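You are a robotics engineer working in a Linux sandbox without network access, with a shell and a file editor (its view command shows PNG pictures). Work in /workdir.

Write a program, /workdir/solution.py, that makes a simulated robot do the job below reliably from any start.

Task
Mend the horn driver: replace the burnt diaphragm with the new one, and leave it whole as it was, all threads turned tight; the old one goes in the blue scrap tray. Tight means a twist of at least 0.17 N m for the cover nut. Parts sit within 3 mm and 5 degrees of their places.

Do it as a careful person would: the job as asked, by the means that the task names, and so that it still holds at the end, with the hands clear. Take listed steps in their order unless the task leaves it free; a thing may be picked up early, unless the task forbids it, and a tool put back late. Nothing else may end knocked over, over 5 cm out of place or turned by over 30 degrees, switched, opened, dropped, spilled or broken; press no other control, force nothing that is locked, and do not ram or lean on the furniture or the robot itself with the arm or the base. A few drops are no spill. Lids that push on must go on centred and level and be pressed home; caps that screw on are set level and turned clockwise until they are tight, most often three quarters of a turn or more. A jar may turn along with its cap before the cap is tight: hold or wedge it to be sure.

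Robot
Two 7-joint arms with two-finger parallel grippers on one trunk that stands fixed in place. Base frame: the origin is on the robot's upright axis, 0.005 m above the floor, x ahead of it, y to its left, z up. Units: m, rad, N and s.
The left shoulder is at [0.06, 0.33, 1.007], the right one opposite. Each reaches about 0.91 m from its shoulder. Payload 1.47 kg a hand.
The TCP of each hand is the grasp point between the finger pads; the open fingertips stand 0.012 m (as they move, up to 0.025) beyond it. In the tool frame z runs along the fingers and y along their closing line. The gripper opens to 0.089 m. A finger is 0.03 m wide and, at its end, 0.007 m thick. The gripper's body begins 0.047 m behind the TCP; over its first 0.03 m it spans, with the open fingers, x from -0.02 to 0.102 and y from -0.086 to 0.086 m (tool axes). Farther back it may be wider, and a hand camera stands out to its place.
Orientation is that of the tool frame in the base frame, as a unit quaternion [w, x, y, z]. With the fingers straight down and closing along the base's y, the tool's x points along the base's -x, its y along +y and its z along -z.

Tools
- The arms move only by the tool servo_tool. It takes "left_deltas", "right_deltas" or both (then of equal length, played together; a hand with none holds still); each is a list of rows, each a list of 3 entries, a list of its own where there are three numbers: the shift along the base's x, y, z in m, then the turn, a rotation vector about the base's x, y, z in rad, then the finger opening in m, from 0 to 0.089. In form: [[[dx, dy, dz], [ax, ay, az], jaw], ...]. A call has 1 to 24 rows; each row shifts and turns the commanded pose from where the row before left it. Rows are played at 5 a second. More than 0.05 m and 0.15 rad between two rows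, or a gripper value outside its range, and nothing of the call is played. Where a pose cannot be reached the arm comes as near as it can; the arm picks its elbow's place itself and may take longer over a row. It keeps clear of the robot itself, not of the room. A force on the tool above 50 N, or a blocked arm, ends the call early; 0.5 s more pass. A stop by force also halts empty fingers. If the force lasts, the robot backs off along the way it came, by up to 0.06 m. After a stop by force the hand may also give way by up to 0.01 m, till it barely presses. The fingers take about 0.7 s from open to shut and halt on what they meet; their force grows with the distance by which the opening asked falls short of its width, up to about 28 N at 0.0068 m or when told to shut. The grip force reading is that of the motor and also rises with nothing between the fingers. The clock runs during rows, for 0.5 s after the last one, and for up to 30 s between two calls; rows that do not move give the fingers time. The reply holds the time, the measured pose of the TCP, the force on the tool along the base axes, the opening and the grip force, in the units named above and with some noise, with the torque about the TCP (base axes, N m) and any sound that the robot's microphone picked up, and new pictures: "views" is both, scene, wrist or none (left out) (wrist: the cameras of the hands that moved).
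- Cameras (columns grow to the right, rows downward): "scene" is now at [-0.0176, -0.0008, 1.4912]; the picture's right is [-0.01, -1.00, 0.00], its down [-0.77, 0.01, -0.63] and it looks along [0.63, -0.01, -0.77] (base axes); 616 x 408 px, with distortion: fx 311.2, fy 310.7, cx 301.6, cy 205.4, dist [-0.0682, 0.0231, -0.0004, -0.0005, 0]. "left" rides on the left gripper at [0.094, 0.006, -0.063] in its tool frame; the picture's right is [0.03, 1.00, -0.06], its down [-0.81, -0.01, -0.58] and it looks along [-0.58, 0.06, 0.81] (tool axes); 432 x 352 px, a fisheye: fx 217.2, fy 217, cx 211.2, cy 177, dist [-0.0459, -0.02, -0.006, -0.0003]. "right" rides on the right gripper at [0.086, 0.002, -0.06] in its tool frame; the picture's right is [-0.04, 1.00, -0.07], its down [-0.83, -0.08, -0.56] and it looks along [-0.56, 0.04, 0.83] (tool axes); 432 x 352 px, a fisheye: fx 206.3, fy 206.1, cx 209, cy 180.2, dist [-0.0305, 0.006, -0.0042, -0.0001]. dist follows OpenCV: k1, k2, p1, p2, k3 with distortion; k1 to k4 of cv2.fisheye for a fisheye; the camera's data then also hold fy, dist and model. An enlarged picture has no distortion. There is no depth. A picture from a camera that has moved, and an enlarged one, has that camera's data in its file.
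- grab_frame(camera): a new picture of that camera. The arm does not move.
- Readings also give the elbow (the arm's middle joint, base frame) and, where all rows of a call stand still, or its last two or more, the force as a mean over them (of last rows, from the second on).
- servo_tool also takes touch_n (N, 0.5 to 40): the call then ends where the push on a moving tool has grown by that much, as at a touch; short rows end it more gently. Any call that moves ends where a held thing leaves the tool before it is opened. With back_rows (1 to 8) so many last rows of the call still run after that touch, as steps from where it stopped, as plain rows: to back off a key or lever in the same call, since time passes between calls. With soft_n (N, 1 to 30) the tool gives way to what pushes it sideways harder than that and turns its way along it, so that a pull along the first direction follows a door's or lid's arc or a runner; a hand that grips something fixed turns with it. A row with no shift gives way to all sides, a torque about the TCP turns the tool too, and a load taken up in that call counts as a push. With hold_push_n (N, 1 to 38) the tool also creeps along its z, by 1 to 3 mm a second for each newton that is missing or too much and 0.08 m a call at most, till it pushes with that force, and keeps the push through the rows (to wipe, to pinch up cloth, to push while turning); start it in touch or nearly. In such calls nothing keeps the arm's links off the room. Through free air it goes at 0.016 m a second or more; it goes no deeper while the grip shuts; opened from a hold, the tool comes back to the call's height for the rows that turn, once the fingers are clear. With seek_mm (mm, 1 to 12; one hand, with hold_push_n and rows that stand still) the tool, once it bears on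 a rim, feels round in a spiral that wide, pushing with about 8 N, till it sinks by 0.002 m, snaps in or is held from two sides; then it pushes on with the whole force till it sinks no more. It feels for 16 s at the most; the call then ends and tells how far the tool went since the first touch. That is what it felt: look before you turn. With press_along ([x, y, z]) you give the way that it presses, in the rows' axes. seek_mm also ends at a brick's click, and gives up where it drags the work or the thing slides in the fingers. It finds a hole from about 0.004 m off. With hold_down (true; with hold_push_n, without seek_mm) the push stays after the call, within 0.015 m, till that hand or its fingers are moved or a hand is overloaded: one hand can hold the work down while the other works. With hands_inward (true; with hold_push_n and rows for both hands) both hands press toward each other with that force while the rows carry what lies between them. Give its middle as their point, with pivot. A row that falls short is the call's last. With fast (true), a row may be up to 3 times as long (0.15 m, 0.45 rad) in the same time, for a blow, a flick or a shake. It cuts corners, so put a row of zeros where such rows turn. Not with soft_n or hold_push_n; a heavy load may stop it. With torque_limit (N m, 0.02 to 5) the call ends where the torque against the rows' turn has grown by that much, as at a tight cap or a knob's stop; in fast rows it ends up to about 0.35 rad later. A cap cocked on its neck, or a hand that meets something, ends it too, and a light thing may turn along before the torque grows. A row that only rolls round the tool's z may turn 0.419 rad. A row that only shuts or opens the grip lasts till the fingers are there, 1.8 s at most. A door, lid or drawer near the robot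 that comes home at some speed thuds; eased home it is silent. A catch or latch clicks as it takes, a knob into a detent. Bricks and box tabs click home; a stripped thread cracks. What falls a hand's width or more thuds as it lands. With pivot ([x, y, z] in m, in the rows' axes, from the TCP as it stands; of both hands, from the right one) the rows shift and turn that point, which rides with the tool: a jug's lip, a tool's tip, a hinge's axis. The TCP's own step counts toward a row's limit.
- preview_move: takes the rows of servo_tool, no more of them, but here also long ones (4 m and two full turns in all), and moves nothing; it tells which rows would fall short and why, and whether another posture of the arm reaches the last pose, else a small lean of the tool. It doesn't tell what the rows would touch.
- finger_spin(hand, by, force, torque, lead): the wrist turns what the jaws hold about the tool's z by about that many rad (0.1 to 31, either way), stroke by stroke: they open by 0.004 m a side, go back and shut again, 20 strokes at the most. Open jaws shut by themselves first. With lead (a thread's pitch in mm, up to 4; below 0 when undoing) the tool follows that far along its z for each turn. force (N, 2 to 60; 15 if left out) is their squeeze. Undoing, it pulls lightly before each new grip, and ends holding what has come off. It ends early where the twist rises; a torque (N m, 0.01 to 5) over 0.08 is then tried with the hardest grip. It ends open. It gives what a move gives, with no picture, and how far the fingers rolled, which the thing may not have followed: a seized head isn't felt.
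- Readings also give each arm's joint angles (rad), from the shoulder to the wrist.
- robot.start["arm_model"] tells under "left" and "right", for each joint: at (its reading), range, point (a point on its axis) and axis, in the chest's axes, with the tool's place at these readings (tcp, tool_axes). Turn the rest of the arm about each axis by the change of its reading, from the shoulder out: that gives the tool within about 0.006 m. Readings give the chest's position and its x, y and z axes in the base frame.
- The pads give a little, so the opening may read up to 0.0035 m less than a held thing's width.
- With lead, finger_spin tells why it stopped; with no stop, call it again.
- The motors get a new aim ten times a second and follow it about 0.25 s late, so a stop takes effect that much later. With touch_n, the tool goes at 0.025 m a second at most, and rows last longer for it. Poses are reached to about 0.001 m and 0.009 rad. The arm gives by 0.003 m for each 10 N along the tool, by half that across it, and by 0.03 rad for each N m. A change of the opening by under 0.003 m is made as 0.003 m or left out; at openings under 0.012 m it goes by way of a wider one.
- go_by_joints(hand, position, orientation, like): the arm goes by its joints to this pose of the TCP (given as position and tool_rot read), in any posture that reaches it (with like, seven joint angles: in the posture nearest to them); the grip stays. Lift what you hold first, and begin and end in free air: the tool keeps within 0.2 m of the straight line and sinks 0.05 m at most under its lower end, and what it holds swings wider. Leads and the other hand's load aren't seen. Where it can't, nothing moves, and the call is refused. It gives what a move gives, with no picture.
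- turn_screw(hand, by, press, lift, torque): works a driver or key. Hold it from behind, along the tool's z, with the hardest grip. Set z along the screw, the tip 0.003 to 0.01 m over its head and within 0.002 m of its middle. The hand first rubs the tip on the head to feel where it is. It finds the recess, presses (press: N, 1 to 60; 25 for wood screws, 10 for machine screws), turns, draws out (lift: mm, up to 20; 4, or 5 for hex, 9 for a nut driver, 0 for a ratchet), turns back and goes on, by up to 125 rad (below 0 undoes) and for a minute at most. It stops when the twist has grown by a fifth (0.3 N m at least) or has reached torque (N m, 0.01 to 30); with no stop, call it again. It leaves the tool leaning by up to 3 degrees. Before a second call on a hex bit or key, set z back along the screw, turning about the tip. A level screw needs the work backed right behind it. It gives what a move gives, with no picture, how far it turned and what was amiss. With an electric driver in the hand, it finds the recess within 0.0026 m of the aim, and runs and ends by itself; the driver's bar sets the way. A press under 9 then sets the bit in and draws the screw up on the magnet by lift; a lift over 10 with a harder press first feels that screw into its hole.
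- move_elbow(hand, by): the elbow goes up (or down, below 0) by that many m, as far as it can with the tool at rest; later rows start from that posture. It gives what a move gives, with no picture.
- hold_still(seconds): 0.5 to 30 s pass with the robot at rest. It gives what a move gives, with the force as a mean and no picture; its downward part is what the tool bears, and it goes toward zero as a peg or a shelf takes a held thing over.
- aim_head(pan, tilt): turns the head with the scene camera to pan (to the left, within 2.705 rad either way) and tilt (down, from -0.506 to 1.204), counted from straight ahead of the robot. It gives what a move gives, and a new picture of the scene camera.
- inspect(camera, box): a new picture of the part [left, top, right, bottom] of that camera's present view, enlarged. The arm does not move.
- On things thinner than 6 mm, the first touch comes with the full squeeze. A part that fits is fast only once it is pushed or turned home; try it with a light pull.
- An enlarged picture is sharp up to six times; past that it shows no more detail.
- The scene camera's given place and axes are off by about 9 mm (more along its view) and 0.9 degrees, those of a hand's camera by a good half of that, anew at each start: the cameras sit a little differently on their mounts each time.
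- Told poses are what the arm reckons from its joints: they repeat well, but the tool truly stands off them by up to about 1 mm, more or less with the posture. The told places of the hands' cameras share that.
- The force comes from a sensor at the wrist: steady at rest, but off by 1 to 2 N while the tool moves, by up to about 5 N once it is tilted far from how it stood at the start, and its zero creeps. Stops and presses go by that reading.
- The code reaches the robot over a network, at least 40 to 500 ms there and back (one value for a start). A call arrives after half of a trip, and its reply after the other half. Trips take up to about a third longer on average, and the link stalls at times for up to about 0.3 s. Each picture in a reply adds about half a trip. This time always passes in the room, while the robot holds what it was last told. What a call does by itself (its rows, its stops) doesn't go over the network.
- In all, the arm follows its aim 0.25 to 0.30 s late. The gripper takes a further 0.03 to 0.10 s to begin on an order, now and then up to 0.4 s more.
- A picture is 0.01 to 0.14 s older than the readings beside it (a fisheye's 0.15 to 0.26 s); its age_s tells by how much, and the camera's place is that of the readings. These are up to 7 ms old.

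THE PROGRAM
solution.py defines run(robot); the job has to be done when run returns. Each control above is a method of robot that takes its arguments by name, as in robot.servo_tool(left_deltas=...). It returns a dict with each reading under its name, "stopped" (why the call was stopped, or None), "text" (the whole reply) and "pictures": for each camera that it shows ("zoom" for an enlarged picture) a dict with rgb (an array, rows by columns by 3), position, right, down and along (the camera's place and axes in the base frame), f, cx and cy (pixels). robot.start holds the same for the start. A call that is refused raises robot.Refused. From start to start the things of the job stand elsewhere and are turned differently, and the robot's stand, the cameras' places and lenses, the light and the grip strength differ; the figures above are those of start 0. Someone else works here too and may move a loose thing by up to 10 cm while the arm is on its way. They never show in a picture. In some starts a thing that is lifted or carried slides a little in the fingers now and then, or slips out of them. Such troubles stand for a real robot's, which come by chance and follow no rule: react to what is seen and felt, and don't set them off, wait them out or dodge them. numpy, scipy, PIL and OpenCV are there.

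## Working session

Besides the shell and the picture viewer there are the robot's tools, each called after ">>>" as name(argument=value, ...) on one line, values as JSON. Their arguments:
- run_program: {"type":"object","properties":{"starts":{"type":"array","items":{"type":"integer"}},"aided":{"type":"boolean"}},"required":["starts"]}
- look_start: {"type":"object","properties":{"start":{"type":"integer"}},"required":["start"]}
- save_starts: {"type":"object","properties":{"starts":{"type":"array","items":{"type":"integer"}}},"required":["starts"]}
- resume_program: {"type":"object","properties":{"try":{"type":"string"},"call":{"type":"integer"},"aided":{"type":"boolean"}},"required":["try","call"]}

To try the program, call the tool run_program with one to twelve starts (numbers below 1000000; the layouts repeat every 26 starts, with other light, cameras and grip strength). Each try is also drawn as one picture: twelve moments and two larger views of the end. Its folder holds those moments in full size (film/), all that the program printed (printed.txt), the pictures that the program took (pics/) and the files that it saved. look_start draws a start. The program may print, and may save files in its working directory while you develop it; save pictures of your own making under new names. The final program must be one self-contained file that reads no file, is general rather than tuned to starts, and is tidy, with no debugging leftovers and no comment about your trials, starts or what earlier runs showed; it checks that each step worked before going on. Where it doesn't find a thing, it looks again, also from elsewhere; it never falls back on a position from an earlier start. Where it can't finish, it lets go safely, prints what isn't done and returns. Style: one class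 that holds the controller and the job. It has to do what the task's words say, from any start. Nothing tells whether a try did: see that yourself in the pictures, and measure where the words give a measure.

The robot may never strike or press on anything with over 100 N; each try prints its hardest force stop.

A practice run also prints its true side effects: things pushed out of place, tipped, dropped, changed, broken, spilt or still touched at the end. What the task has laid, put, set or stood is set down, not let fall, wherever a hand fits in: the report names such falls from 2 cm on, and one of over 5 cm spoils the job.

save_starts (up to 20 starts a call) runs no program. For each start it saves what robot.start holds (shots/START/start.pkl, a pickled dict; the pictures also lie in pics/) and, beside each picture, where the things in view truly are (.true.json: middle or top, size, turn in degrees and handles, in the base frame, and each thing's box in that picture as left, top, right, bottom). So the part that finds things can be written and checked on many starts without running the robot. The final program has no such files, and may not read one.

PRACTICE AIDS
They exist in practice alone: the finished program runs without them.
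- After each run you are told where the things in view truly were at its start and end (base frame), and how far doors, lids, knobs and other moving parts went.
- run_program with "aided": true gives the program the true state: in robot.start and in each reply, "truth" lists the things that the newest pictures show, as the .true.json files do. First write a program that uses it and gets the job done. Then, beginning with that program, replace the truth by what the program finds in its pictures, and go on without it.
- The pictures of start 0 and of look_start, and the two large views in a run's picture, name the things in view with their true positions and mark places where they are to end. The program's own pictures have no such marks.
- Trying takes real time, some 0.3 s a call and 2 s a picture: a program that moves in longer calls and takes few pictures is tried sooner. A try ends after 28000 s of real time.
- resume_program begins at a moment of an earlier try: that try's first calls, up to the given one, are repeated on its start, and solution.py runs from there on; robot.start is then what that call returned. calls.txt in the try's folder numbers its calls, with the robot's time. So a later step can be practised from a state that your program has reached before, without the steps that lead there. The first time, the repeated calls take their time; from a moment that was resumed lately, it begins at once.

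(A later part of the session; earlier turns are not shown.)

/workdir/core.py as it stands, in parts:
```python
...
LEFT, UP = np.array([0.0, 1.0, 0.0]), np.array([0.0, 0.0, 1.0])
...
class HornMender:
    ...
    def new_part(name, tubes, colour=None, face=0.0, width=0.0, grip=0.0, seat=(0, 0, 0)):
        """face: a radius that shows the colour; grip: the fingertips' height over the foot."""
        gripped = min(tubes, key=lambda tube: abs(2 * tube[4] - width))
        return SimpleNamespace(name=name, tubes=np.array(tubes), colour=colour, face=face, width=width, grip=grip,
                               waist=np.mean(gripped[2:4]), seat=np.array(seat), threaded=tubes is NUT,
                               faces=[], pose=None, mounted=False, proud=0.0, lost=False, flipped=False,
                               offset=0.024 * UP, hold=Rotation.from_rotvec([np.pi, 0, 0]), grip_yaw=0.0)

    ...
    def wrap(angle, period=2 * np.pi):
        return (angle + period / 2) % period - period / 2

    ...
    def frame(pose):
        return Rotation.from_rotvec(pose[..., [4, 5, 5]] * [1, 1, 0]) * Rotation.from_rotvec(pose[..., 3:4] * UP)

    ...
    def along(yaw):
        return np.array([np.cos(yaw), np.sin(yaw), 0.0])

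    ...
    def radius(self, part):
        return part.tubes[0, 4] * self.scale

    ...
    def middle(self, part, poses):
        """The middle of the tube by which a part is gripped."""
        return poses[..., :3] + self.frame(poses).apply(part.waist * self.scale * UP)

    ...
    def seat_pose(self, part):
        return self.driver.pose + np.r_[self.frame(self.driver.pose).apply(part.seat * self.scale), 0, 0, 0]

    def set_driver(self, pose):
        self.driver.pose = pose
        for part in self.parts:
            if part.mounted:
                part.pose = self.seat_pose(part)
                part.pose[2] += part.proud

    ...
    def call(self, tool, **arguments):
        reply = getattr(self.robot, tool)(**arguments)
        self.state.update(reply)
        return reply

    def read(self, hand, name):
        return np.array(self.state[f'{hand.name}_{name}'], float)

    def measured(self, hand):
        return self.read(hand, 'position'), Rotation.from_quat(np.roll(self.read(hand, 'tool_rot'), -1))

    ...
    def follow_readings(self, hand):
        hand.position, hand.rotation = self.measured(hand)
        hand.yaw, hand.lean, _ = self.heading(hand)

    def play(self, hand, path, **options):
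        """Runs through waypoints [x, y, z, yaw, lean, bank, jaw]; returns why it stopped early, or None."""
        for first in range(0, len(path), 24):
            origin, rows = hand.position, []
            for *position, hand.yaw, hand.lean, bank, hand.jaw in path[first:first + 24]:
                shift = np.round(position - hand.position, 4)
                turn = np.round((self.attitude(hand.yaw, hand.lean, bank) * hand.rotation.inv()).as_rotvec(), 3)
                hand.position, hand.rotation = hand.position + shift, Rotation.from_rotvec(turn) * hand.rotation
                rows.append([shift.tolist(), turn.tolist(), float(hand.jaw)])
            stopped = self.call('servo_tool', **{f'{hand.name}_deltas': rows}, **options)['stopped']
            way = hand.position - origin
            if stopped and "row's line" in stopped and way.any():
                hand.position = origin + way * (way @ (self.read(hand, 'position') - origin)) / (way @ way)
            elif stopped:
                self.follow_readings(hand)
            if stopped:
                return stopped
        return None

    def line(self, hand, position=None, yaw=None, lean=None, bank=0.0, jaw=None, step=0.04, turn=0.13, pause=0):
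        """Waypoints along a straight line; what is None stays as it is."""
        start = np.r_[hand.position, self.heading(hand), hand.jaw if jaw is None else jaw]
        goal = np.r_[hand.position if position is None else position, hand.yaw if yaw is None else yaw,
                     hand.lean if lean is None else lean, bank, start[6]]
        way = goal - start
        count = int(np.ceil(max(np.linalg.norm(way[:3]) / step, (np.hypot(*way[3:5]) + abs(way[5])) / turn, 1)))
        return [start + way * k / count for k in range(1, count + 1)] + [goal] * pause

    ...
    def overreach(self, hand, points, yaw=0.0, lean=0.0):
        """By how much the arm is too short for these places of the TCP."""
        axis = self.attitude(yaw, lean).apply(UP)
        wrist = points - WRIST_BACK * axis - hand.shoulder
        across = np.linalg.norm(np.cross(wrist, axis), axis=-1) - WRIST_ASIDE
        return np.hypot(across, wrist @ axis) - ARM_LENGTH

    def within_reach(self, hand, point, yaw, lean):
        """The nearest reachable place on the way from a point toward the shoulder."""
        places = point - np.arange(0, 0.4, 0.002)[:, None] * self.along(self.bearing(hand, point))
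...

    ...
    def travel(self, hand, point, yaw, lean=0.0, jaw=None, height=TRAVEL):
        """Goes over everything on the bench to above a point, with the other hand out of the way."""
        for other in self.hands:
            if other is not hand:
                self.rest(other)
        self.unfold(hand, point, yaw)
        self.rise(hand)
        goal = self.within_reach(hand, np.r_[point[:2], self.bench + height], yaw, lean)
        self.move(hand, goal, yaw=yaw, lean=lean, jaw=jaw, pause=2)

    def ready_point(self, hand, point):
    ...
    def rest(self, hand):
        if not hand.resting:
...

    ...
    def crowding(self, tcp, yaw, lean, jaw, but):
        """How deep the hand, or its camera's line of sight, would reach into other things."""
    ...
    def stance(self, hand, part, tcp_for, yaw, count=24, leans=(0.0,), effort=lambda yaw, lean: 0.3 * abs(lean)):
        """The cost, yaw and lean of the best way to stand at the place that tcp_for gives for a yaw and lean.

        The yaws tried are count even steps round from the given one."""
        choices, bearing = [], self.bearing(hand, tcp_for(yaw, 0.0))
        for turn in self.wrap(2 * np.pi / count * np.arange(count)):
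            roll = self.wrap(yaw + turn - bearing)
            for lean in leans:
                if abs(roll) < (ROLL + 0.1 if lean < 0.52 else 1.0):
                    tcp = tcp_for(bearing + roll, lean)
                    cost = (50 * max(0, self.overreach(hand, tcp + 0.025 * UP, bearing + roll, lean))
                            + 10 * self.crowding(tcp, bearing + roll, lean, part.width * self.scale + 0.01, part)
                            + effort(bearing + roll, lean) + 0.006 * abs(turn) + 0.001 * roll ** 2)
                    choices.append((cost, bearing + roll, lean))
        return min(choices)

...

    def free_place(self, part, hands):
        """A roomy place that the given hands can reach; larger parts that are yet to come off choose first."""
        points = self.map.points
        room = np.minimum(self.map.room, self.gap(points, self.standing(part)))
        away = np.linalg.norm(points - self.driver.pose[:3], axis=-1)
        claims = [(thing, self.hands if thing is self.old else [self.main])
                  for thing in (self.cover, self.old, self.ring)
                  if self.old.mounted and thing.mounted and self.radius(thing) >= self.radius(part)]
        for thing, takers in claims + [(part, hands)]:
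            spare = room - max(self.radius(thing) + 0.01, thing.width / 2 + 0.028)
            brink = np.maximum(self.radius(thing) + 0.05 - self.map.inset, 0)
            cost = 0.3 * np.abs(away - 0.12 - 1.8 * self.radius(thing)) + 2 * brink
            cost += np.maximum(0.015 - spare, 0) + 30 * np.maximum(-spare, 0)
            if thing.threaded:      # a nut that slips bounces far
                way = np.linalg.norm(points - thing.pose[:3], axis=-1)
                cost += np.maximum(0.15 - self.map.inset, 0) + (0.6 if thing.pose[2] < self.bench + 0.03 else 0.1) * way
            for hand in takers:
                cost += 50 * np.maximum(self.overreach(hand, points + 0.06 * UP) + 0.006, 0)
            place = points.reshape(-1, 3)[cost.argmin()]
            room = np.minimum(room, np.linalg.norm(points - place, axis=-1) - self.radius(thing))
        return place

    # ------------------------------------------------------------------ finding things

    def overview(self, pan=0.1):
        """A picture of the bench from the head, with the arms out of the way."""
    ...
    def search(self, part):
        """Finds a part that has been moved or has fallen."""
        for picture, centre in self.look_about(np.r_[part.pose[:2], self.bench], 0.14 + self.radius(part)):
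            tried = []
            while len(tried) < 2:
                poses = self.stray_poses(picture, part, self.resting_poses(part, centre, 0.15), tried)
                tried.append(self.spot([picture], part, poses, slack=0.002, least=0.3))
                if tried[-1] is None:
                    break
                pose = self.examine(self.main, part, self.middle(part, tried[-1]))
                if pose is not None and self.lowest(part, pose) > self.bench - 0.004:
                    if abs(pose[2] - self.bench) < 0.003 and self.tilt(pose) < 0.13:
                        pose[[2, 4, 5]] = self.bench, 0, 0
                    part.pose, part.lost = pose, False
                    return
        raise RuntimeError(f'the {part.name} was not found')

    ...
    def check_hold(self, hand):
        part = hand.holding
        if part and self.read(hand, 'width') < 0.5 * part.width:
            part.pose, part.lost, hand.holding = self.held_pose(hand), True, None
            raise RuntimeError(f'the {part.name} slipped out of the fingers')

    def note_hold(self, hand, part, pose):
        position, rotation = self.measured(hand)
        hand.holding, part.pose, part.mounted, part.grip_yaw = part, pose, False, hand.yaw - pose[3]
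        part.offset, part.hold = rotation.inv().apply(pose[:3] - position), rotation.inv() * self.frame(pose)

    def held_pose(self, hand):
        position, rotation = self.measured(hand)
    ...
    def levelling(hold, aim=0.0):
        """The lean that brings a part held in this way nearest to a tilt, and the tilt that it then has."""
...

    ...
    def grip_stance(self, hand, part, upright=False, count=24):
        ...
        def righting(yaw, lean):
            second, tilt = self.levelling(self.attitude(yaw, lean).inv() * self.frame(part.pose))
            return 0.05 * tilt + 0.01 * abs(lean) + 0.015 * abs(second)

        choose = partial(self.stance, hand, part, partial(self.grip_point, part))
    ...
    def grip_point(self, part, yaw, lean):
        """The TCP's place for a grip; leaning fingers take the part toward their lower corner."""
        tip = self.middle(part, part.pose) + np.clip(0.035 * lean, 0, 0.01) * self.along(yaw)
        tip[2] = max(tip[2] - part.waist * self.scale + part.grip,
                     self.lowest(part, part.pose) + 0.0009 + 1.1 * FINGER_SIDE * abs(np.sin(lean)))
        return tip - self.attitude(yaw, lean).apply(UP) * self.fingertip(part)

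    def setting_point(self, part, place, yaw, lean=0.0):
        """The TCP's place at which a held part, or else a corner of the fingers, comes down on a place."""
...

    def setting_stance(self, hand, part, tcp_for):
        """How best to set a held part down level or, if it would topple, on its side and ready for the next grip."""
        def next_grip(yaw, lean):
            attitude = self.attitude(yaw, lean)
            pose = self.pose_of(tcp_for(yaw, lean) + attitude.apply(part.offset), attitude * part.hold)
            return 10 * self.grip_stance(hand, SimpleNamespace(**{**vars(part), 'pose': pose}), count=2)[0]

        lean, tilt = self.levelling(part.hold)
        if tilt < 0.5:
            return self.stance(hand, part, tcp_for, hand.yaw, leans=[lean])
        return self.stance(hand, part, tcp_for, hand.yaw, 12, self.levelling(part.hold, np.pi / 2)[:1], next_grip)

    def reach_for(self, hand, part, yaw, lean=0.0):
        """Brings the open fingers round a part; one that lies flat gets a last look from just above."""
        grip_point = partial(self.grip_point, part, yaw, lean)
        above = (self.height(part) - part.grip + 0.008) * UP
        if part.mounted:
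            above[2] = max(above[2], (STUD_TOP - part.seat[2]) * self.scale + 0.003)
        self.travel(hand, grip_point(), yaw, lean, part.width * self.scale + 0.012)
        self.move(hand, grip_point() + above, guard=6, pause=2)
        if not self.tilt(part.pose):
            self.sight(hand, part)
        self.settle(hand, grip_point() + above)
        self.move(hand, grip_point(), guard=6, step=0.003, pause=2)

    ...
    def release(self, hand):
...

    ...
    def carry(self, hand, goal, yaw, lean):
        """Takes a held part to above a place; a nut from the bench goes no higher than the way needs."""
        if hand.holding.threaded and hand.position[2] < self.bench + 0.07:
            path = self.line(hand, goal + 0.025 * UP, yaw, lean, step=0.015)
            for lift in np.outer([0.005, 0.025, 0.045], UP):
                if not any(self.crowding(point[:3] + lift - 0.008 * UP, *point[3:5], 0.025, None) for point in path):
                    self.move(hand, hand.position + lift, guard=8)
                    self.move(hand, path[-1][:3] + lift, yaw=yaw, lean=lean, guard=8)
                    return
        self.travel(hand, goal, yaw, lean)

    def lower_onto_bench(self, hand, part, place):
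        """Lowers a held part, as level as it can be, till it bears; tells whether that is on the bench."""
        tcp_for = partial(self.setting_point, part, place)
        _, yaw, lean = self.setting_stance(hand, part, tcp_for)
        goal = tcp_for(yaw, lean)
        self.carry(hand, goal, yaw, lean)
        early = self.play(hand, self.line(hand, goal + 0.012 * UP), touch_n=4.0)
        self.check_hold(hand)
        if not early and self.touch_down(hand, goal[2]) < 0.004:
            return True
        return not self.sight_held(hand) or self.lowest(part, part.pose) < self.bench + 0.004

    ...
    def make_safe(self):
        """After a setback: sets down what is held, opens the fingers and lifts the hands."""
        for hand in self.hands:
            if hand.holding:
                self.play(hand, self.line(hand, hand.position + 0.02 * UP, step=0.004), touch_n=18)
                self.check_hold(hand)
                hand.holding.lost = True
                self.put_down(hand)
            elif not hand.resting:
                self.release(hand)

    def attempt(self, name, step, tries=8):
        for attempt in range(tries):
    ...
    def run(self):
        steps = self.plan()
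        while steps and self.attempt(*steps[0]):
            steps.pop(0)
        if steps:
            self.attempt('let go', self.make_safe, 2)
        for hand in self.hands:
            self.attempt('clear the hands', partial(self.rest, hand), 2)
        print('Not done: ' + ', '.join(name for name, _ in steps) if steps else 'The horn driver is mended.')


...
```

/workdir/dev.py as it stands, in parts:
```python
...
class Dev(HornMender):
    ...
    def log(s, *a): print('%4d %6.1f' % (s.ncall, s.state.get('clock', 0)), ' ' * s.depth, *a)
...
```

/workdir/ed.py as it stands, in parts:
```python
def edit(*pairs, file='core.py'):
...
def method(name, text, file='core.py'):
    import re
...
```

```bash
cd /workdir && cat dev.py && cat ed.py && cat st.py && cat lg.sh && ls runs | tail -30
```

```text
import sys, pickle, traceback, time
np.set_printoptions(precision=4, suppress=True, linewidth=200)
STOP_AFTER = None; RESUME = None
class Dev(HornMender):
    def __init__(s, robot):
        s.ncall = 0; s.nfit = 0; s.depth = 0; s.truth = robot.start.get('truth') or []
        super().__init__(robot)
    def log(s, *a): print('%4d %6.1f' % (s.ncall, s.state.get('clock', 0)), ' ' * s.depth, *a)
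    def call(s, tool, **k):
        o = super().call(tool, **k); s.ncall += 1
        if o.get('truth'): s.truth = o['truth']
        if tool == 'servo_tool':
            h = 'left' if 'left_deltas' in k else 'right'
            s.log('.', h[0], len(k[h + '_deltas']), {a: b for a, b in k.items() if 'deltas' not in a}, o[h + '_position'], 'F', o[h + '_contact_force'], 'M', o[h + '_moment'], 'w', o[h + '_width'], o[h + '_gripper_force'], 'q', o[h + '_joint angles'], (o['stopped'] or '')[:70])
            extra = [l for l in o['text'].split('\n') if l and not l.startswith(('left', 'right', 'chest', 'head', 'clock', 'stopped'))]
            if extra: s.log('NOTE', extra)
        return o
    def fit(s, pictures, tubes, poses, free=(0, 1), slack=0.0007):
        pose, score = super().fit(pictures, tubes, poses, free, slack); s.nfit += 1
        who = [f.name for f in traceback.extract_stack()[:-1] if f.name not in ('spot', 'wrapped', '<lambda>')][-1]
        part = next((p.name for p in s.parts if p.tubes is tubes), 'magnet')
        key = {'nut': 'cover nut', 'cov': 'throat cover', 'spa': 'ring', 'bur': 'burnt', 'new': 'new dia', 'mag': 'magnet'}[part[:3]]
        T = [t for t in s.truth if key in t['name'] and 'centre' in t]; err = ''
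        if T:
            t = min(T, key=lambda t: np.linalg.norm(pose[:2] - t['centre'][:2]))
            err = 'err %s tilt %s' % (((pose[:3] - np.r_[t['centre'][:2], t['foot_top_z'][0]]) * 1000).round(1), t['tilt'])
        s.log('fit#%d' % s.nfit, who, part, free, pose, 'score %.2f' % score, err)
        pics = [{k: v for k, v in p.items() if k not in ('raw', 'tints')} for p in pictures]
        for p in pics: p['rgb'] = cv2.imencode('.png', p['rgb'])[1]
        white = (s.tints(pictures[-1]['rgb']) - pictures[-1]['tints'])[0, 0]
        pickle.dump(dict(pics=pics, tubes=tubes, pose=pose, guess=poses.mean(0), scale=s.scale, score=score, who=who, part=part, free=free, truth=s.truth, white=white, call=s.ncall), open('f%03d.pkl' % s.nfit, 'wb'))
        return pose, score
    def plan(s):
        steps = super().plan()
        while RESUME and not steps[0][0].startswith(RESUME[1]): steps.pop(0)
        return steps
    def attempt(s, name, step, tries=8):
        s.log('=====', name)
        st = {k: v for k, v in s.__dict__.items() if k != 'robot'}
        pickle.dump(st, open('s%04d.pkl' % s.ncall, 'wb'))
        if STOP_AFTER and name.startswith(STOP_AFTER): return False
        return super().attempt(name, step, tries)
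def _wrap(name):
    f = getattr(Dev, name)
    def wrapped(s, *a, **k):
        show = lambda v: getattr(v, 'name', None) or (np.round(v, 4) if isinstance(v, (float, np.ndarray)) else '' if isinstance(v, (dict, list)) else v)
        s.log('>', name, *map(show, a)); s.depth += 1
        try: r = f(s, *a, **k)
        except Exception as e:
            if not getattr(e, 'told', 0): s.log('SETBACK', name, repr(e)); e.told = 1
            raise
        finally: s.depth -= 1
        if r is not None and not isinstance(r, dict): s.log('<', name, str(r).replace('\n', ' ').replace('np.float64', ''))
        return r
    setattr(Dev, name, wrapped)
for _n in 'touch_down stance free_place spot_tray calibrate check_driver examine search sight_held pick hand_over put_down lower_onto_seat slide_driver lay_in_tray stroke_yaws tighten make_safe'.split(): _wrap(_n)
def run(robot):
    out = sys.stdout; sys.stdout = open('log.txt', 'w', buffering=1)
    try:
        if RESUME:
            s = object.__new__(Dev); s.__dict__.update(pickle.load(open('/workdir/runs/' + RESUME[0], 'rb'))); s.robot = robot; s.state.update(robot.start); s.ncall = s.nfit = 0
            for p in s.parts:
                q = s.new_part(p.name, {'nut': NUT, 'cov': COVER, 'spa': RING}.get(p.name[:3], DIAPHRAGM), width=p.width); p.tubes = q.tubes; p.waist = q.waist
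                p.flipped = False; p.faces = {'spa': RING_FACES, 'new': DIAPHRAGM_FACES}.get(p.name[:3], []); p.__dict__.setdefault('hold', q.hold); p.__dict__.setdefault('offset', q.offset)
                if p.colour == 'brass': p.colour = 'brass or glare'
            exec(RESUME[2]); s.run()
        else: Dev(robot).run()
    except Exception: traceback.print_exc(file=sys.stdout)
    sys.stdout = out
    L = open('log.txt').read().split('\n')
    print('\n'.join([' '.join(l.replace('RuntimeError', '').replace('SETBACK', '').split())[:90] for l in L if 'SETBACK' in l][:12] + [l[:120] for l in L[-2:]]))
def edit(*pairs, file='core.py'):
    s=open(file).read()
    for a,b in zip(pairs[::2],pairs[1::2]):
        assert s.count(a)==1,(s.count(a),a)
        s=s.replace(a,b)
    open(file,'w').write(s)
def method(name, text, file='core.py'):
    import re
    s=open(file).read()
    m=re.search(r'(    @staticmethod\n)?    def %s\(.*?\n(?=\n    (def |@|# --)|\n\ndef )'%name,s,re.S); assert m,name
    s=s[:m.start()]+text.lstrip('\n')+s[m.end()+(0 if text else 1):]
    open(file,'w').write(s)
import pickle, numpy as np, cv2, sys
from core import *
np.set_printoptions(precision=3,suppress=True,linewidth=200)
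def state(f):
    s=object.__new__(HornMender); s.__dict__.update(pickle.load(open('runs/'+f,'rb'))); return s
def skymap(s,but=None):
    P=np.stack(np.meshgrid(np.arange(1.0,0.45,-0.002),np.arange(0.65,-0.35,-0.002),s.bench,indexing='ij'),-1)[:,:,0]
    return cv2.applyColorMap(np.uint8(np.clip((s.skyline(P,but)-s.bench)/0.1,0,1)*255),cv2.COLORMAP_VIRIDIS)
if __name__=='__main__':
    s=state('039_start15/s0187.pkl'); h=s.main; p=s.new; b=s.bearing(h,p.pose)
    print([(q.name,q.pose[:2]) for q in s.parts])
    for roll in (-2.5,-1,-0.5,0,0.5,1):
        print(roll,[(l,round(float(s.overreach(h,s.grip_point(p,b+roll,l)+0.025*UP,b+roll,l)),3),round(float(s.crowding(s.grip_point(p,b+roll,l),b+roll,l,0.062,p)),3)) for l in (-0.3,0.2,0.3,0.4)])
    cv2.imwrite('m.png',cv2.resize(skymap(s,p),None,fx=1.6,fy=1.6))
#!/bin/bash
# lg.sh run_start from to [width]
awk -v a=$2 -v b=$3 '$1>=a && $1<=b' runs/${1/_/_start}/log.txt | sed 's/ q \[[^]]*\]//; s/  */ /g; s/, /,/g; s/stopped in row//; s/(\(left\|right\) hand)//' | grep -v '> stance\|< touch\|> stroke_y\|> free_pl' | sed 's/ M \[[^]]*\]//' | cut -c1-${4:-150}
033_start62
033_start63
033_start64
033_start78
033_start79
033_start80
033_start81
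033_start82
033_start83
033_start84
034_start83
035_start80
036_start80
037_start80
038_start13
038_start14
038_start15
038_start16
038_start17
038_start18
038_start19
038_start20
038_start21
038_start22
038_start23
038_start24
039_start15
039_start21
039_start22
040_start22
```

```bash
cd /workdir && ./lg.sh 039_15 184 196 600; grep -n "short\|reach" runs/039_start15/log.txt | head -20
```

```text
 184 459.8 fit#42 sight burnt diaphragm (0,1) [ 0.7369 -0.0134 0.764 -0.1041 0. 0. ] score 0.58 err [ 0.9 -0.4 0. ] tilt 0
 185 461.2 . l 2 {} [0.7323,-0.0119,0.9009] F [0.2,0.0,-0.6] w 0.06 0.0 
 186 463.0 . l 6 {} [0.6832,0.0149,0.9014] F [0.5,0.0,-0.3] w 0.06 0.0 
 187 463.0 > spot_tray [ 0.7385 -0.0129 0.76 ] 0.22
 187 463.0 < spot_tray namespace(pose=array([ 0.7373,-0.0124,0.76 ,0.4182,0. ,0. ]),size=array([0.0867,0.1157]))
 187 463.0 ===== fit the new diaphragm
 187 463.0 < stance ((0.8464688048886027),(-2.82414971627667),(-0.3))
 187 463.0 < stance ((3.411760488320149),(0.7882270214843871),(0.4))
 187 463.0 > pick left new diaphragm
 187 463.0 < stance ((0.8464688048886027),(-2.82414971627667),(-0.3))
 188 465.0 . l 21 {} [0.6922,0.0252,0.9009] F [0.4,-0.3,0.0] w 0.0633 0.0 
 189 469.9 . l 5 {'touch_n': 6} [0.6956,0.0233,0.805] F [-0.1,0.2,0.1] w 0.0633 0.0 
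 190 469.9 fit#43 sight new diaphragm (0,1) [0.7907 0.0996 0.76 0. 0. 0. ] score 0.55 err [-1.3 -0.4 0. ] tilt 0
 191 471.5 . l 3 {} [0.6938,0.0252,0.805] F [0.4,0.0,0.0] w 0.0633 0.1 
 192 472.8 . l 3 {} [0.697,0.0274,0.8055] F [-0.3,-0.2,-0.1] w 0.0633 0.0 
 193 474.1 . l 3 {} [0.6997,0.0308,0.8043] F [-0.1,0.4,-0.2] w 0.0633 0.0 
 194 475.3 . l 3 {} [0.7028,0.0338,0.8052] F [-0.1,0.2,0.0] w 0.0633 0.1 
 195 476.6 . l 3 {} [0.7062,0.0371,0.8049] F [0.1,0.0,0.0] w 0.0633 0.1 
 196 478.3 . l 8 {'touch_n': 6} [0.707,0.0381,0.8015] F [-0.1,0.5,1.6] w 0.0633 0.6  5 : the force on the tool changed by as much
 196 478.3 SETBACK pick RuntimeError(" 5 : the force on the tool changed by as much as was asked; the commanded pose now lies on the row's line,as far along as the tool got")
 196 478.3 > make_safe
45:  29   55.2  ===== bring the driver within reach
```

```bash
cd /workdir && cat > solution.py <<'EOF'
import numpy as np
def run(robot):
    def show(o): print({k:v for k,v in o.items() if k not in('pictures','text','truth') and not k.startswith(('right','chest','head'))}); print('TEXT', [l for l in o['text'].split('\n') if not l.startswith(('left','right','chest','head','clock'))])
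    o=robot.servo_tool(left_deltas=[[[0.04,0,0],[0,0,0.05],0.08]]*16); show(o)
    o=robot.servo_tool(left_deltas=[[[0.0,0,0],[0,0,0.0],0.08]]*3); show(o)
    o=robot.servo_tool(left_deltas=[[[-0.02,0,0],[0,0,0.0],0.08]]*3+[[[0.0,0,0],[0,0,0.0],0.08]]*3); show(o)
    o=robot.servo_tool(left_deltas=[[[0.004,0,0],[0,0,0.0],0.08]]*20); show(o)
    o=robot.servo_tool(left_deltas=[[[-0.02,0,0],[0,0,0.0],0.08]]*3+[[[0.0,0,0],[0,0,0.0],0.08]]*3); show(o)
EOF
```

```text
(no output)
```

>>> run_program(starts=[0], aided=true)

```text
start 0: the program ran to its end; ended at 12 s after 5 calls; force stops 0; side effects: none; picture: runs/041_start0/film.png
truly, at the start (base frame, m): horn driver magnet middle [0.604, 0.22, 0.794], turned -137.0 degrees; new diaphragm middle [0.635, 0.013, 0.762], turned -174.0 degrees; throat cover middle [0.603, 0.22, 0.827], turned -137.0 degrees; cover nut middle [0.639, 0.182, 0.829], turned -137.0 degrees; cover nut middle [0.619, 0.269, 0.829], turned -137.0 degrees; cover nut middle [0.553, 0.208, 0.829], turned -34.0 degrees; blue scrap tray top [0.648, -0.153, 0.759], turned -106.0 degrees; spirit bottle cap middle [0.812, 0.396, 0.885], turned -111.0 degrees; cleaning spirit bottle middle [0.812, 0.396, 0.822], turned -111.0 degrees; steel dish middle [0.753, 0.267, 0.771], turned -36.0 degrees; blue scrap tray middle [0.648, -0.153, 0.767], turned -106.0 degrees
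truly, at the end (base frame, m): horn driver magnet middle [0.604, 0.22, 0.794], turned -137.0 degrees; new diaphragm middle [0.635, 0.013, 0.762], turned -174.0 degrees; throat cover middle [0.603, 0.22, 0.827], turned -137.0 degrees; cover nut middle [0.639, 0.182, 0.829], turned -137.0 degrees; cover nut middle [0.619, 0.269, 0.829], turned -137.0 degrees; cover nut middle [0.553, 0.208, 0.829], turned -34.0 degrees; blue scrap tray top [0.648, -0.153, 0.759], turned -106.0 degrees; spirit bottle cap middle [0.812, 0.396, 0.885], turned -111.0 degrees; cleaning spirit bottle middle [0.812, 0.396, 0.822], turned -111.0 degrees; supply power switch middle [0.853, 0.306, 0.811], turned to -11.0 degrees (shut -11.0, open 11.0); steel dish middle [0.753, 0.267, 0.771], turned -36.0 degrees; supply volts knob middle [0.855, 0.246, 0.808], turned to -135.0 degrees (shut -135.0, open 135.0); bench power supply middle [0.946, 0.292, 0.827], turned -80.0 degrees; blue memory stick middle [0.767, 0.157, 0.759], turned -18.0 degrees; red fan lead middle [0.856, 0.192, 0.758]; black fan lead middle [0.872, 0.191, 0.759]
truly, parts that move: supply power switch turns from -11 (shut) to 11 (open) degrees: -11 at the start, -11 to -11 on the way, -11 at the end; supply volts knob turns from -135 (shut) to 135 (open) degrees: -135 at the start, -135 to -135 on the way, -135 at the end
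left_tool_rot': [0.0, -0.162, 0.987, 0.0], 'left_contact_force': [-0.1, -0.1, 0.1], 'left_moment': [0.01, -0.01, 0.0], 'left_width': 0.0801, 'left_gripper_force': 0.1, 'left_joint angles': [-2.96, -1.201, 1.326, 0.546, 1.576, 2.011, 3.058], 'left_elbow': [0.333, 0.3309, 1.1251], 'left hand out of reach, approached as far as the arm can': 'row 7 (row 7: joint 7 at its end (1 is at the shoulder); short by 0.019 m and 0.017 rad)', "left joints allow a turn about the tool's z of": [6.109, 0.0]}
TEXT []
{'stopped': None, 'clock': 4.5, 'left_position': [0.7183, 0.4139, 1.0246], 'left_tool_rot': [0.001, -0.162, 0.987, 0.0], 'left_contact_force': [0.0, -0.1, 0.1], 'left_mean force': [-0.07, 0.0, 0.09], 'left_moment': [0.01, 0.0, 0.0], 'left_width': 0.0801, 'left_gripper_force': 0.0, 'left_joint angles': [-2.962, -1.199, 1.328, 0.543, 1.576, 2.011, 3.06], 'left_elbow': [0.3331, 0.332, 1.1249], "left joints allow a turn about the tool's z of": [6.109, 0.0]}
TEXT []
{'stopped': None, 'clock': 6.3, 'left_position': [0.6586, 0.4132, 1.0247], 'left_tool_rot': [0.001, -0.162, 0.987, 0.0], 'left_contact_force': [0.0, 0.1, -0.1], 'left_mean force': [-0.29, 0.01, -0.03], 'left_moment': [-0.01, 0.0, 0.0], 'left_width': 0.0801, 'left_gripper_force': 0.1, 'left_joint angles': [-2.588, -1.274, 1.194, 1.164, 1.428, 2.025, 2.766], 'left_elbow': [0.3191, 0.227, 1.111], "left joints allow a turn about the tool's z of": [5.934, -0.175]}
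TEXT []
{'stopped': None, 'clock': 10.3, 'left_position': [0.7204, 0.4136, 1.0236], 'left_tool_rot': [0.003, -0.162, 0.987, 0.001], 'left_contact_force': [-0.1, 0.0, 0.1], 'left_moment': [-0.01, -0.01, 0.0], 'left_width': 0.0801, 'left_gripper_force': 0.1, 'left_joint angles': [-2.957, -1.194, 1.358, 0.548, 1.546, 1.993, 3.06], 'left_elbow': [0.333, 0.331, 1.1252], 'left hand out of reach, approached as far as the arm can': 'row 17 (row 17: joint 7 at its end (1 is at the shoulder); short by 0.006 m and 0.0 rad)', "left joints allow a turn about the tool's z of": [6.109, 0.0]}
TEXT []
{'stopped': None, 'clock': 12.1, 'left_position': [0.6607, 0.4132, 1.0237], 'left_tool_rot': [0.004, -0.162, 0.987, 0.0], 'left_contact_force': [0.1, -0.2, 0.1], 'left_mean force': [-0.27, -0.11, 0.02], 'left_moment': [0.03, 0.01, 0.0], 'left_width': 0.0801, 'left_gripper_force': 0.1, 'left_joint angles': [-2.587, -1.276, 1.196, 1.166, 1.431, 2.016, 2.768], 'left_elbow': [0.319, 0.2269, 1.1111], "left joints allow a turn about the tool's z of": [5.934, -0.175]}
TEXT []
```

```bash
cd /workdir && grep -h "torque_limit" runs/033_start80/log.txt | grep -v "\] $" | head -3 | cut -c1-400; grep -h "row's line" runs/0[23]*/log.txt | grep SETBACK | cut -c1-250 | awk '{$1="";$2=""; print}' | sed 's/[0-9]\+/N/g' | sort | uniq -c | sort -rn | head; grep -h "torque" runs/033_start80/calls.txt | head -3 | cut -c1-300; head -5 runs/033_start80/calls.txt | cut -c1-300; grep -l "reach" runs/03*/calls.txt | head
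```

```text
 295  706.1  . l 14 {'torque_limit': 0.12} [0.6892, 0.1913, 0.8463] F [-1.5, 1.3, 0.6] M [-0.04, -0.13, -0.21] w 0.0192 28.1 q [-0.075, 0.763, 0.422, 1.354, -0.326, 1.098, -1.361] stopped in row 13 (left hand): the torque grew by the amount asked; th
 338  804.3  . l 14 {'torque_limit': 0.12} [0.6483, 0.2678, 0.8461] F [-1.2, 1.6, 1.2] M [-0.11, -0.19, -0.1] w 0.0189 28.0 q [-0.154, 0.555, 0.314, 1.667, -0.206, 0.955, -1.438] stopped in row 13 (left hand): the torque grew by the amount asked; th
 386  918.9  . l 14 {'torque_limit': 0.12} [0.6019, 0.1934, 0.8463] F [-0.2, 0.5, 1.1] M [-0.14, 0.0, -0.07] w 0.0189 28.3 q [-0.04, 0.452, 0.323, 1.827, -0.178, 0.895, -1.356] stopped in row 12 (left hand): the torque grew by the amount asked; th
     19   SETBACK pick RuntimeError("stopped in row N (left hand): the force on the tool changed by as much as was asked; the commanded pose now lies on the row's line, as far along as the tool got")
1 4.7 s go_by_joints
2 9.8 s go_by_joints
3 11.0 s aim_head
4 12.9 s hold_still
5 13.1 s grab_frame
```

```bash
cd /workdir && cat > p25.py <<'EOF'
from ed import *
method('play', '''
    def play(self, hand, path, **options):
        """Runs through waypoints [x, y, z, yaw, lean, bank, jaw]; returns why it was stopped, or None."""
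        for first in range(0, len(path), 24):
            origin, attitude, rows = hand.position, hand.rotation, []
            for *position, hand.yaw, hand.lean, bank, hand.jaw in path[first:first + 24]:
                shift = np.round(position - hand.position, 4)
                turn = np.round((self.attitude(hand.yaw, hand.lean, bank) * hand.rotation.inv()).as_rotvec(), 3)
                hand.position, hand.rotation = hand.position + shift, Rotation.from_rotvec(turn) * hand.rotation
                rows.append([shift.tolist(), turn.tolist(), float(hand.jaw)])
            reply = self.call('servo_tool', **{f'{hand.name}_deltas': rows}, **options)
            stopped, way = reply['stopped'], hand.position - origin
            if stopped:
                if "row's line" in stopped and way.any() and (hand.rotation * attitude.inv()).magnitude() < 0.01:
                    hand.position = origin + way * (way @ (self.read(hand, 'position') - origin)) / (way @ way)
                else:
                    self.follow_readings(hand)
                return stopped
            position, rotation = self.measured(hand)
            astray = max(np.linalg.norm(position - hand.position) / 0.02,
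                         (rotation * hand.rotation.inv()).magnitude() / 0.12) > 1
            if astray or any('out of reach' in reading for reading in reply):
                self.follow_readings(hand)
            if astray:
                raise RuntimeError(f'the {hand.name} arm fell short of its goal')
        return None
''')
method('move', '''
    def follow(self, hand, path, guard=None):
        """A path through free air; with a guard it stops at a push of that many newtons."""
        stopped = self.play(hand, path, **({'touch_n': guard} if guard else {}))
        self.check_hold(hand)
        if stopped:
            raise RuntimeError(stopped)

    def move(self, hand, position=None, guard=None, **how):
        self.follow(hand, self.line(hand, position, **how), guard)
''')
edit('''        self.move(hand, goal, yaw=yaw, lean=lean, jaw=jaw, pause=2)
''', '''        path = self.line(hand, goal, yaw, lean, jaw=jaw, step=0.035, pause=2)
        self.follow(hand, [np.r_[self.within_reach(hand, point[:3], *point[3:5]), point[3:]] for point in path])
''',
'''                if not any(self.crowding(point[:3] + lift - 0.008 * UP, *point[3:5], 0.025, None) for point in path):
''','''                if not any(self.crowding(point[:3] + lift - 0.008 * UP, *point[3:5], 0.025, None)
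                           or self.overreach(hand, point[:3] + lift, *point[3:5]) > 0.003 for point in path):
''',
# symmetric shift
'''        tip = self.middle(part, part.pose) + np.clip(0.035 * lean, 0, 0.01) * self.along(yaw)
''','''        shift = np.clip(0.035 * lean, 0 if self.tilt(part.pose) else -0.01, 0.01)
        tip = self.middle(part, part.pose) + shift * self.along(yaw)
''',
# nut still on its stud
'''                    part.pose, part.lost = pose, False
                    return
''','''                    part.pose, part.lost, off = pose, False, pose - self.seat_pose(part)
                    if part.threaded and self.tilt(pose) < 0.25 and np.linalg.norm(off[:2]) < 0.004:
                        part.mounted, part.proud = True, off[2]
                        self.set_driver(self.driver.pose)
                    return
''',
# stances that failed
'''                            + effort(bearing + roll, lean) + 0.006 * abs(turn) + 0.001 * roll ** 2)
''','''                            + effort(bearing + roll, lean) + 0.006 * abs(turn) + 0.001 * roll ** 2
                            + 0.03 * sum(abs(self.wrap(bearing + roll - tried)) < 0.4 for tried in part.tried))
''',
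'''faces=[], pose=None, mounted=False, proud=0.0, lost=False, flipped=False,''',
'''faces=[], pose=None, mounted=False, proud=0.0, lost=False, flipped=False, tried=[],''',
'''        The yaws tried are count even steps round from the given one."""''',
'''        The yaws are count even steps round from the given one; those at which a grip has failed cost more."""''',
'''        self.travel(hand, grip_point(), yaw, lean, part.width * self.scale + 0.012)
''','''        part.tried.append(yaw)
        self.travel(hand, grip_point(), yaw, lean, part.width * self.scale + 0.012)
''',
'''        part.offset, part.hold = rotation.inv().apply(pose[:3] - position), rotation.inv() * self.frame(pose)
''','''        part.offset, part.hold = rotation.inv().apply(pose[:3] - position), rotation.inv() * self.frame(pose)
        part.tried.clear()
''',
'''            return 0.05 * tilt + 0.01 * abs(lean) + 0.015 * abs(second)
''','''            return 0.05 * tilt + 0.04 * (tilt > 0.45) + 0.01 * abs(lean) + 0.015 * abs(second)
''',
# several places
'''    def free_place(self, part, hands):
        """A roomy place that the given hands can reach; larger parts that are yet to come off choose first."""
''','''    def free_places(self, part, hands):
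        """Roomy places that these hands reach, with their costs; larger parts yet to come off choose first."""
''',
'''            room = np.minimum(room, np.linalg.norm(points - place, axis=-1) - self.radius(thing))
        return place
''','''            room = np.minimum(room, np.linalg.norm(points - place, axis=-1) - self.radius(thing))
        for _ in range(8):
            place = points.reshape(-1, 3)[cost.argmin()]
            yield cost.min(), place
            cost[np.linalg.norm(points - place, axis=-1) < 0.045] = np.inf
''',
'''        part = hand.holding
        for _ in range(3):
            place = self.free_place(part, [hand, self.main, *hands])
''','''        def trouble(choice):
            return choice[0] + max(self.setting_stance(hand, part, choice[1])[0], 0.04)

        part = hand.holding
        for _ in range(3):
            place = min(self.free_places(part, [hand, self.main, *hands]), key=trouble)[1]
''',
'''    def setting_stance(self, hand, part, tcp_for):''','''    def setting_stance(self, hand, part, place):''',
'''        lean, tilt = self.levelling(part.hold)
        if tilt < 0.5:
''','''        tcp_for = partial(self.setting_point, part, place)
        lean, tilt = self.levelling(part.hold)
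        if tilt < 0.5:
''',
'''        tcp_for = partial(self.setting_point, part, place)
        _, yaw, lean = self.setting_stance(hand, part, tcp_for)
        goal = tcp_for(yaw, lean)
''','''        _, yaw, lean = self.setting_stance(hand, part, place)
        goal = self.setting_point(part, place, yaw, lean)
''',
'''        """After a setback: sets down what is held, opens the fingers and lifts the hands."""''',
'''        """Sets down what is held, opens the fingers and takes the hands away."""''',
'''            elif not hand.resting:
                self.release(hand)
''','''            elif not hand.resting:
                self.release(hand)
            self.rest(hand)
''',
'''        if steps:
            self.attempt('let go', self.make_safe, 2)
        for hand in self.hands:
            self.attempt('clear the hands', partial(self.rest, hand), 2)
''','''        self.attempt('clear the hands', self.make_safe, 3)
''')
edit('free_place spot_tray','spot_tray',
"            if extra: s.log('NOTE', extra)\n","            extra += [v for a, v in o.items() if 'out of reach' in a]\n            if extra: s.log('NOTE', extra)\n",
"p.flipped = False;","p.flipped = False; p.tried = [];",
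"if 'SETBACK' in l][:12]","if 'SETBACK' in l or 'NOTE' in l][:12]",
"(o['stopped'] or '')[:70]","(o['stopped'] or '')[:150 if 'torque_limit' in k else 70]",
"'touch_down stance ","'touch_down grip_stance lower_onto_bench ", file='dev.py')
EOF
python3 p25.py && awk 'length>120' core.py; python3 -m pyflakes core.py 2>&1 | head; grep -n "=====" runs/039_start15/log.txt; ls runs/039_start22/s*.pkl runs/039_start21/s*.pkl
```

```text
python3.13: No module named pyflakes
1:   0    0.0  ===== move the right arm aside
2:   1    4.7  ===== move the left arm aside
3:   2    7.6  ===== find the driver
39:  23   49.0  ===== find the tray and the new diaphragm
45:  29   55.2  ===== bring the driver within reach
46:  29   55.2  ===== take off nut 1
105:  61  158.6  ===== take off nut 2
168:  96  267.9  ===== take off nut 3
226: 126  354.7  ===== take off cover
288: 143  386.0  ===== take off spacer ring
333: 164  423.1  ===== scrap the burnt diaphragm
384: 187  463.0  ===== fit the new diaphragm
518: 257  597.9  ===== fit the spacer ring
561: 281  636.2  ===== fit the cover
618: 306  679.3  ===== tighten nut 1
4194: 963 2557.3  ===== let go
4198: 965 2560.1  ===== clear the hands
4201: 968 2566.7  ===== clear the hands
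runs/039_start21/s0000.pkl
runs/039_start21/s0001.pkl
runs/039_start21/s0002.pkl
runs/039_start21/s0023.pkl
runs/039_start21/s0029.pkl
runs/039_start21/s0050.pkl
runs/039_start21/s0081.pkl
runs/039_start21/s0109.pkl
runs/039_start21/s0144.pkl
runs/039_start21/s0161.pkl
runs/039_start21/s0182.pkl
runs/039_start21/s0238.pkl
runs/039_start21/s0278.pkl
runs/039_start21/s0302.pkl
runs/039_start21/s0330.pkl
runs/039_start21/s0382.pkl
runs/039_start21/s0446.pkl
runs/039_start21/s0508.pkl
runs/039_start21/s0528.pkl
runs/039_start21/s0533.pkl
runs/039_start22/s0000.pkl
runs/039_start22/s0001.pkl
runs/039_start22/s0002.pkl
runs/039_start22/s0023.pkl
runs/039_start22/s0029.pkl
runs/039_start22/s0063.pkl
runs/039_start22/s0095.pkl
runs/039_start22/s0128.pkl
runs/039_start22/s0145.pkl
runs/039_start22/s0162.pkl
runs/039_start22/s0185.pkl
runs/039_start22/s0231.pkl
runs/039_start22/s0255.pkl
runs/039_start22/s0280.pkl
runs/039_start22/s0341.pkl
runs/039_start22/s0385.pkl
runs/039_start22/s0440.pkl
runs/039_start22/s0446.pkl
```

```bash
cd /workdir && cat core.py dev.py > solution.py && cat >> solution.py <<'EOF'
RESUME=('039_start22/s0385.pkl','tighten nut 3','''
for h in s.hands: s.follow_readings(h)
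s.nuts[2].lost=True; s.nuts[2].pose[:2]=0.727,0.102
s.make_safe()
''')
EOF
```

```text
(no output)
```

>>> resume_program(try="038_start22", call=669, aided=true)

```text
start 22: the program ran to its end; ended at 2076 s after 125 calls; force stops 0; side effects: none; picture: runs/042_start22/film.png
truly, at the start (base frame, m): horn driver magnet middle [0.69, 0.232, 0.796], turned -120.0 degrees; new diaphragm middle [0.776, 0.089, 0.764], turned 106.0 degrees; throat cover middle [0.69, 0.232, 0.83], turned -120.0 degrees; cover nut middle [0.735, 0.206, 0.832], turned -99.0 degrees; cover nut middle [0.69, 0.285, 0.831], turned 32.0 degrees; cover nut middle [0.644, 0.206, 0.831], turned -120.0 degrees; blue scrap tray top [0.721, -0.031, 0.761], turned 80.0 degrees; blue scrap tray middle [0.721, -0.031, 0.768], turned 80.0 degrees; green capacitor middle [0.834, -0.036, 0.766], turned -86.0 degrees
truly, at the end (base frame, m): horn driver magnet middle [0.69, 0.233, 0.796], turned -120.0 degrees; new diaphragm middle [0.691, 0.233, 0.809], turned -133.0 degrees; spacer ring middle [0.691, 0.232, 0.813], turned -27.0 degrees; throat cover middle [0.691, 0.233, 0.83], turned -121.0 degrees; cover nut middle [0.735, 0.206, 0.831], turned 50.0 degrees; cover nut middle [0.691, 0.285, 0.831], turned 145.0 degrees; cover nut middle [0.645, 0.207, 0.831], turned -100.0 degrees; burnt diaphragm middle [0.724, -0.03, 0.768], turned -106.0 degrees; blue scrap tray top [0.723, -0.031, 0.761], turned 82.0 degrees
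truly, parts that move: supply volts knob turns from -135 (shut) to 135 (open) degrees: -135 at the start, -135 to -135 on the way, -135 at the end; supply power switch turns from -11 (shut) to 11 (open) degrees: -11 at the start, -11 to -11 on the way, -11 at the end
The horn driver is mended.
```

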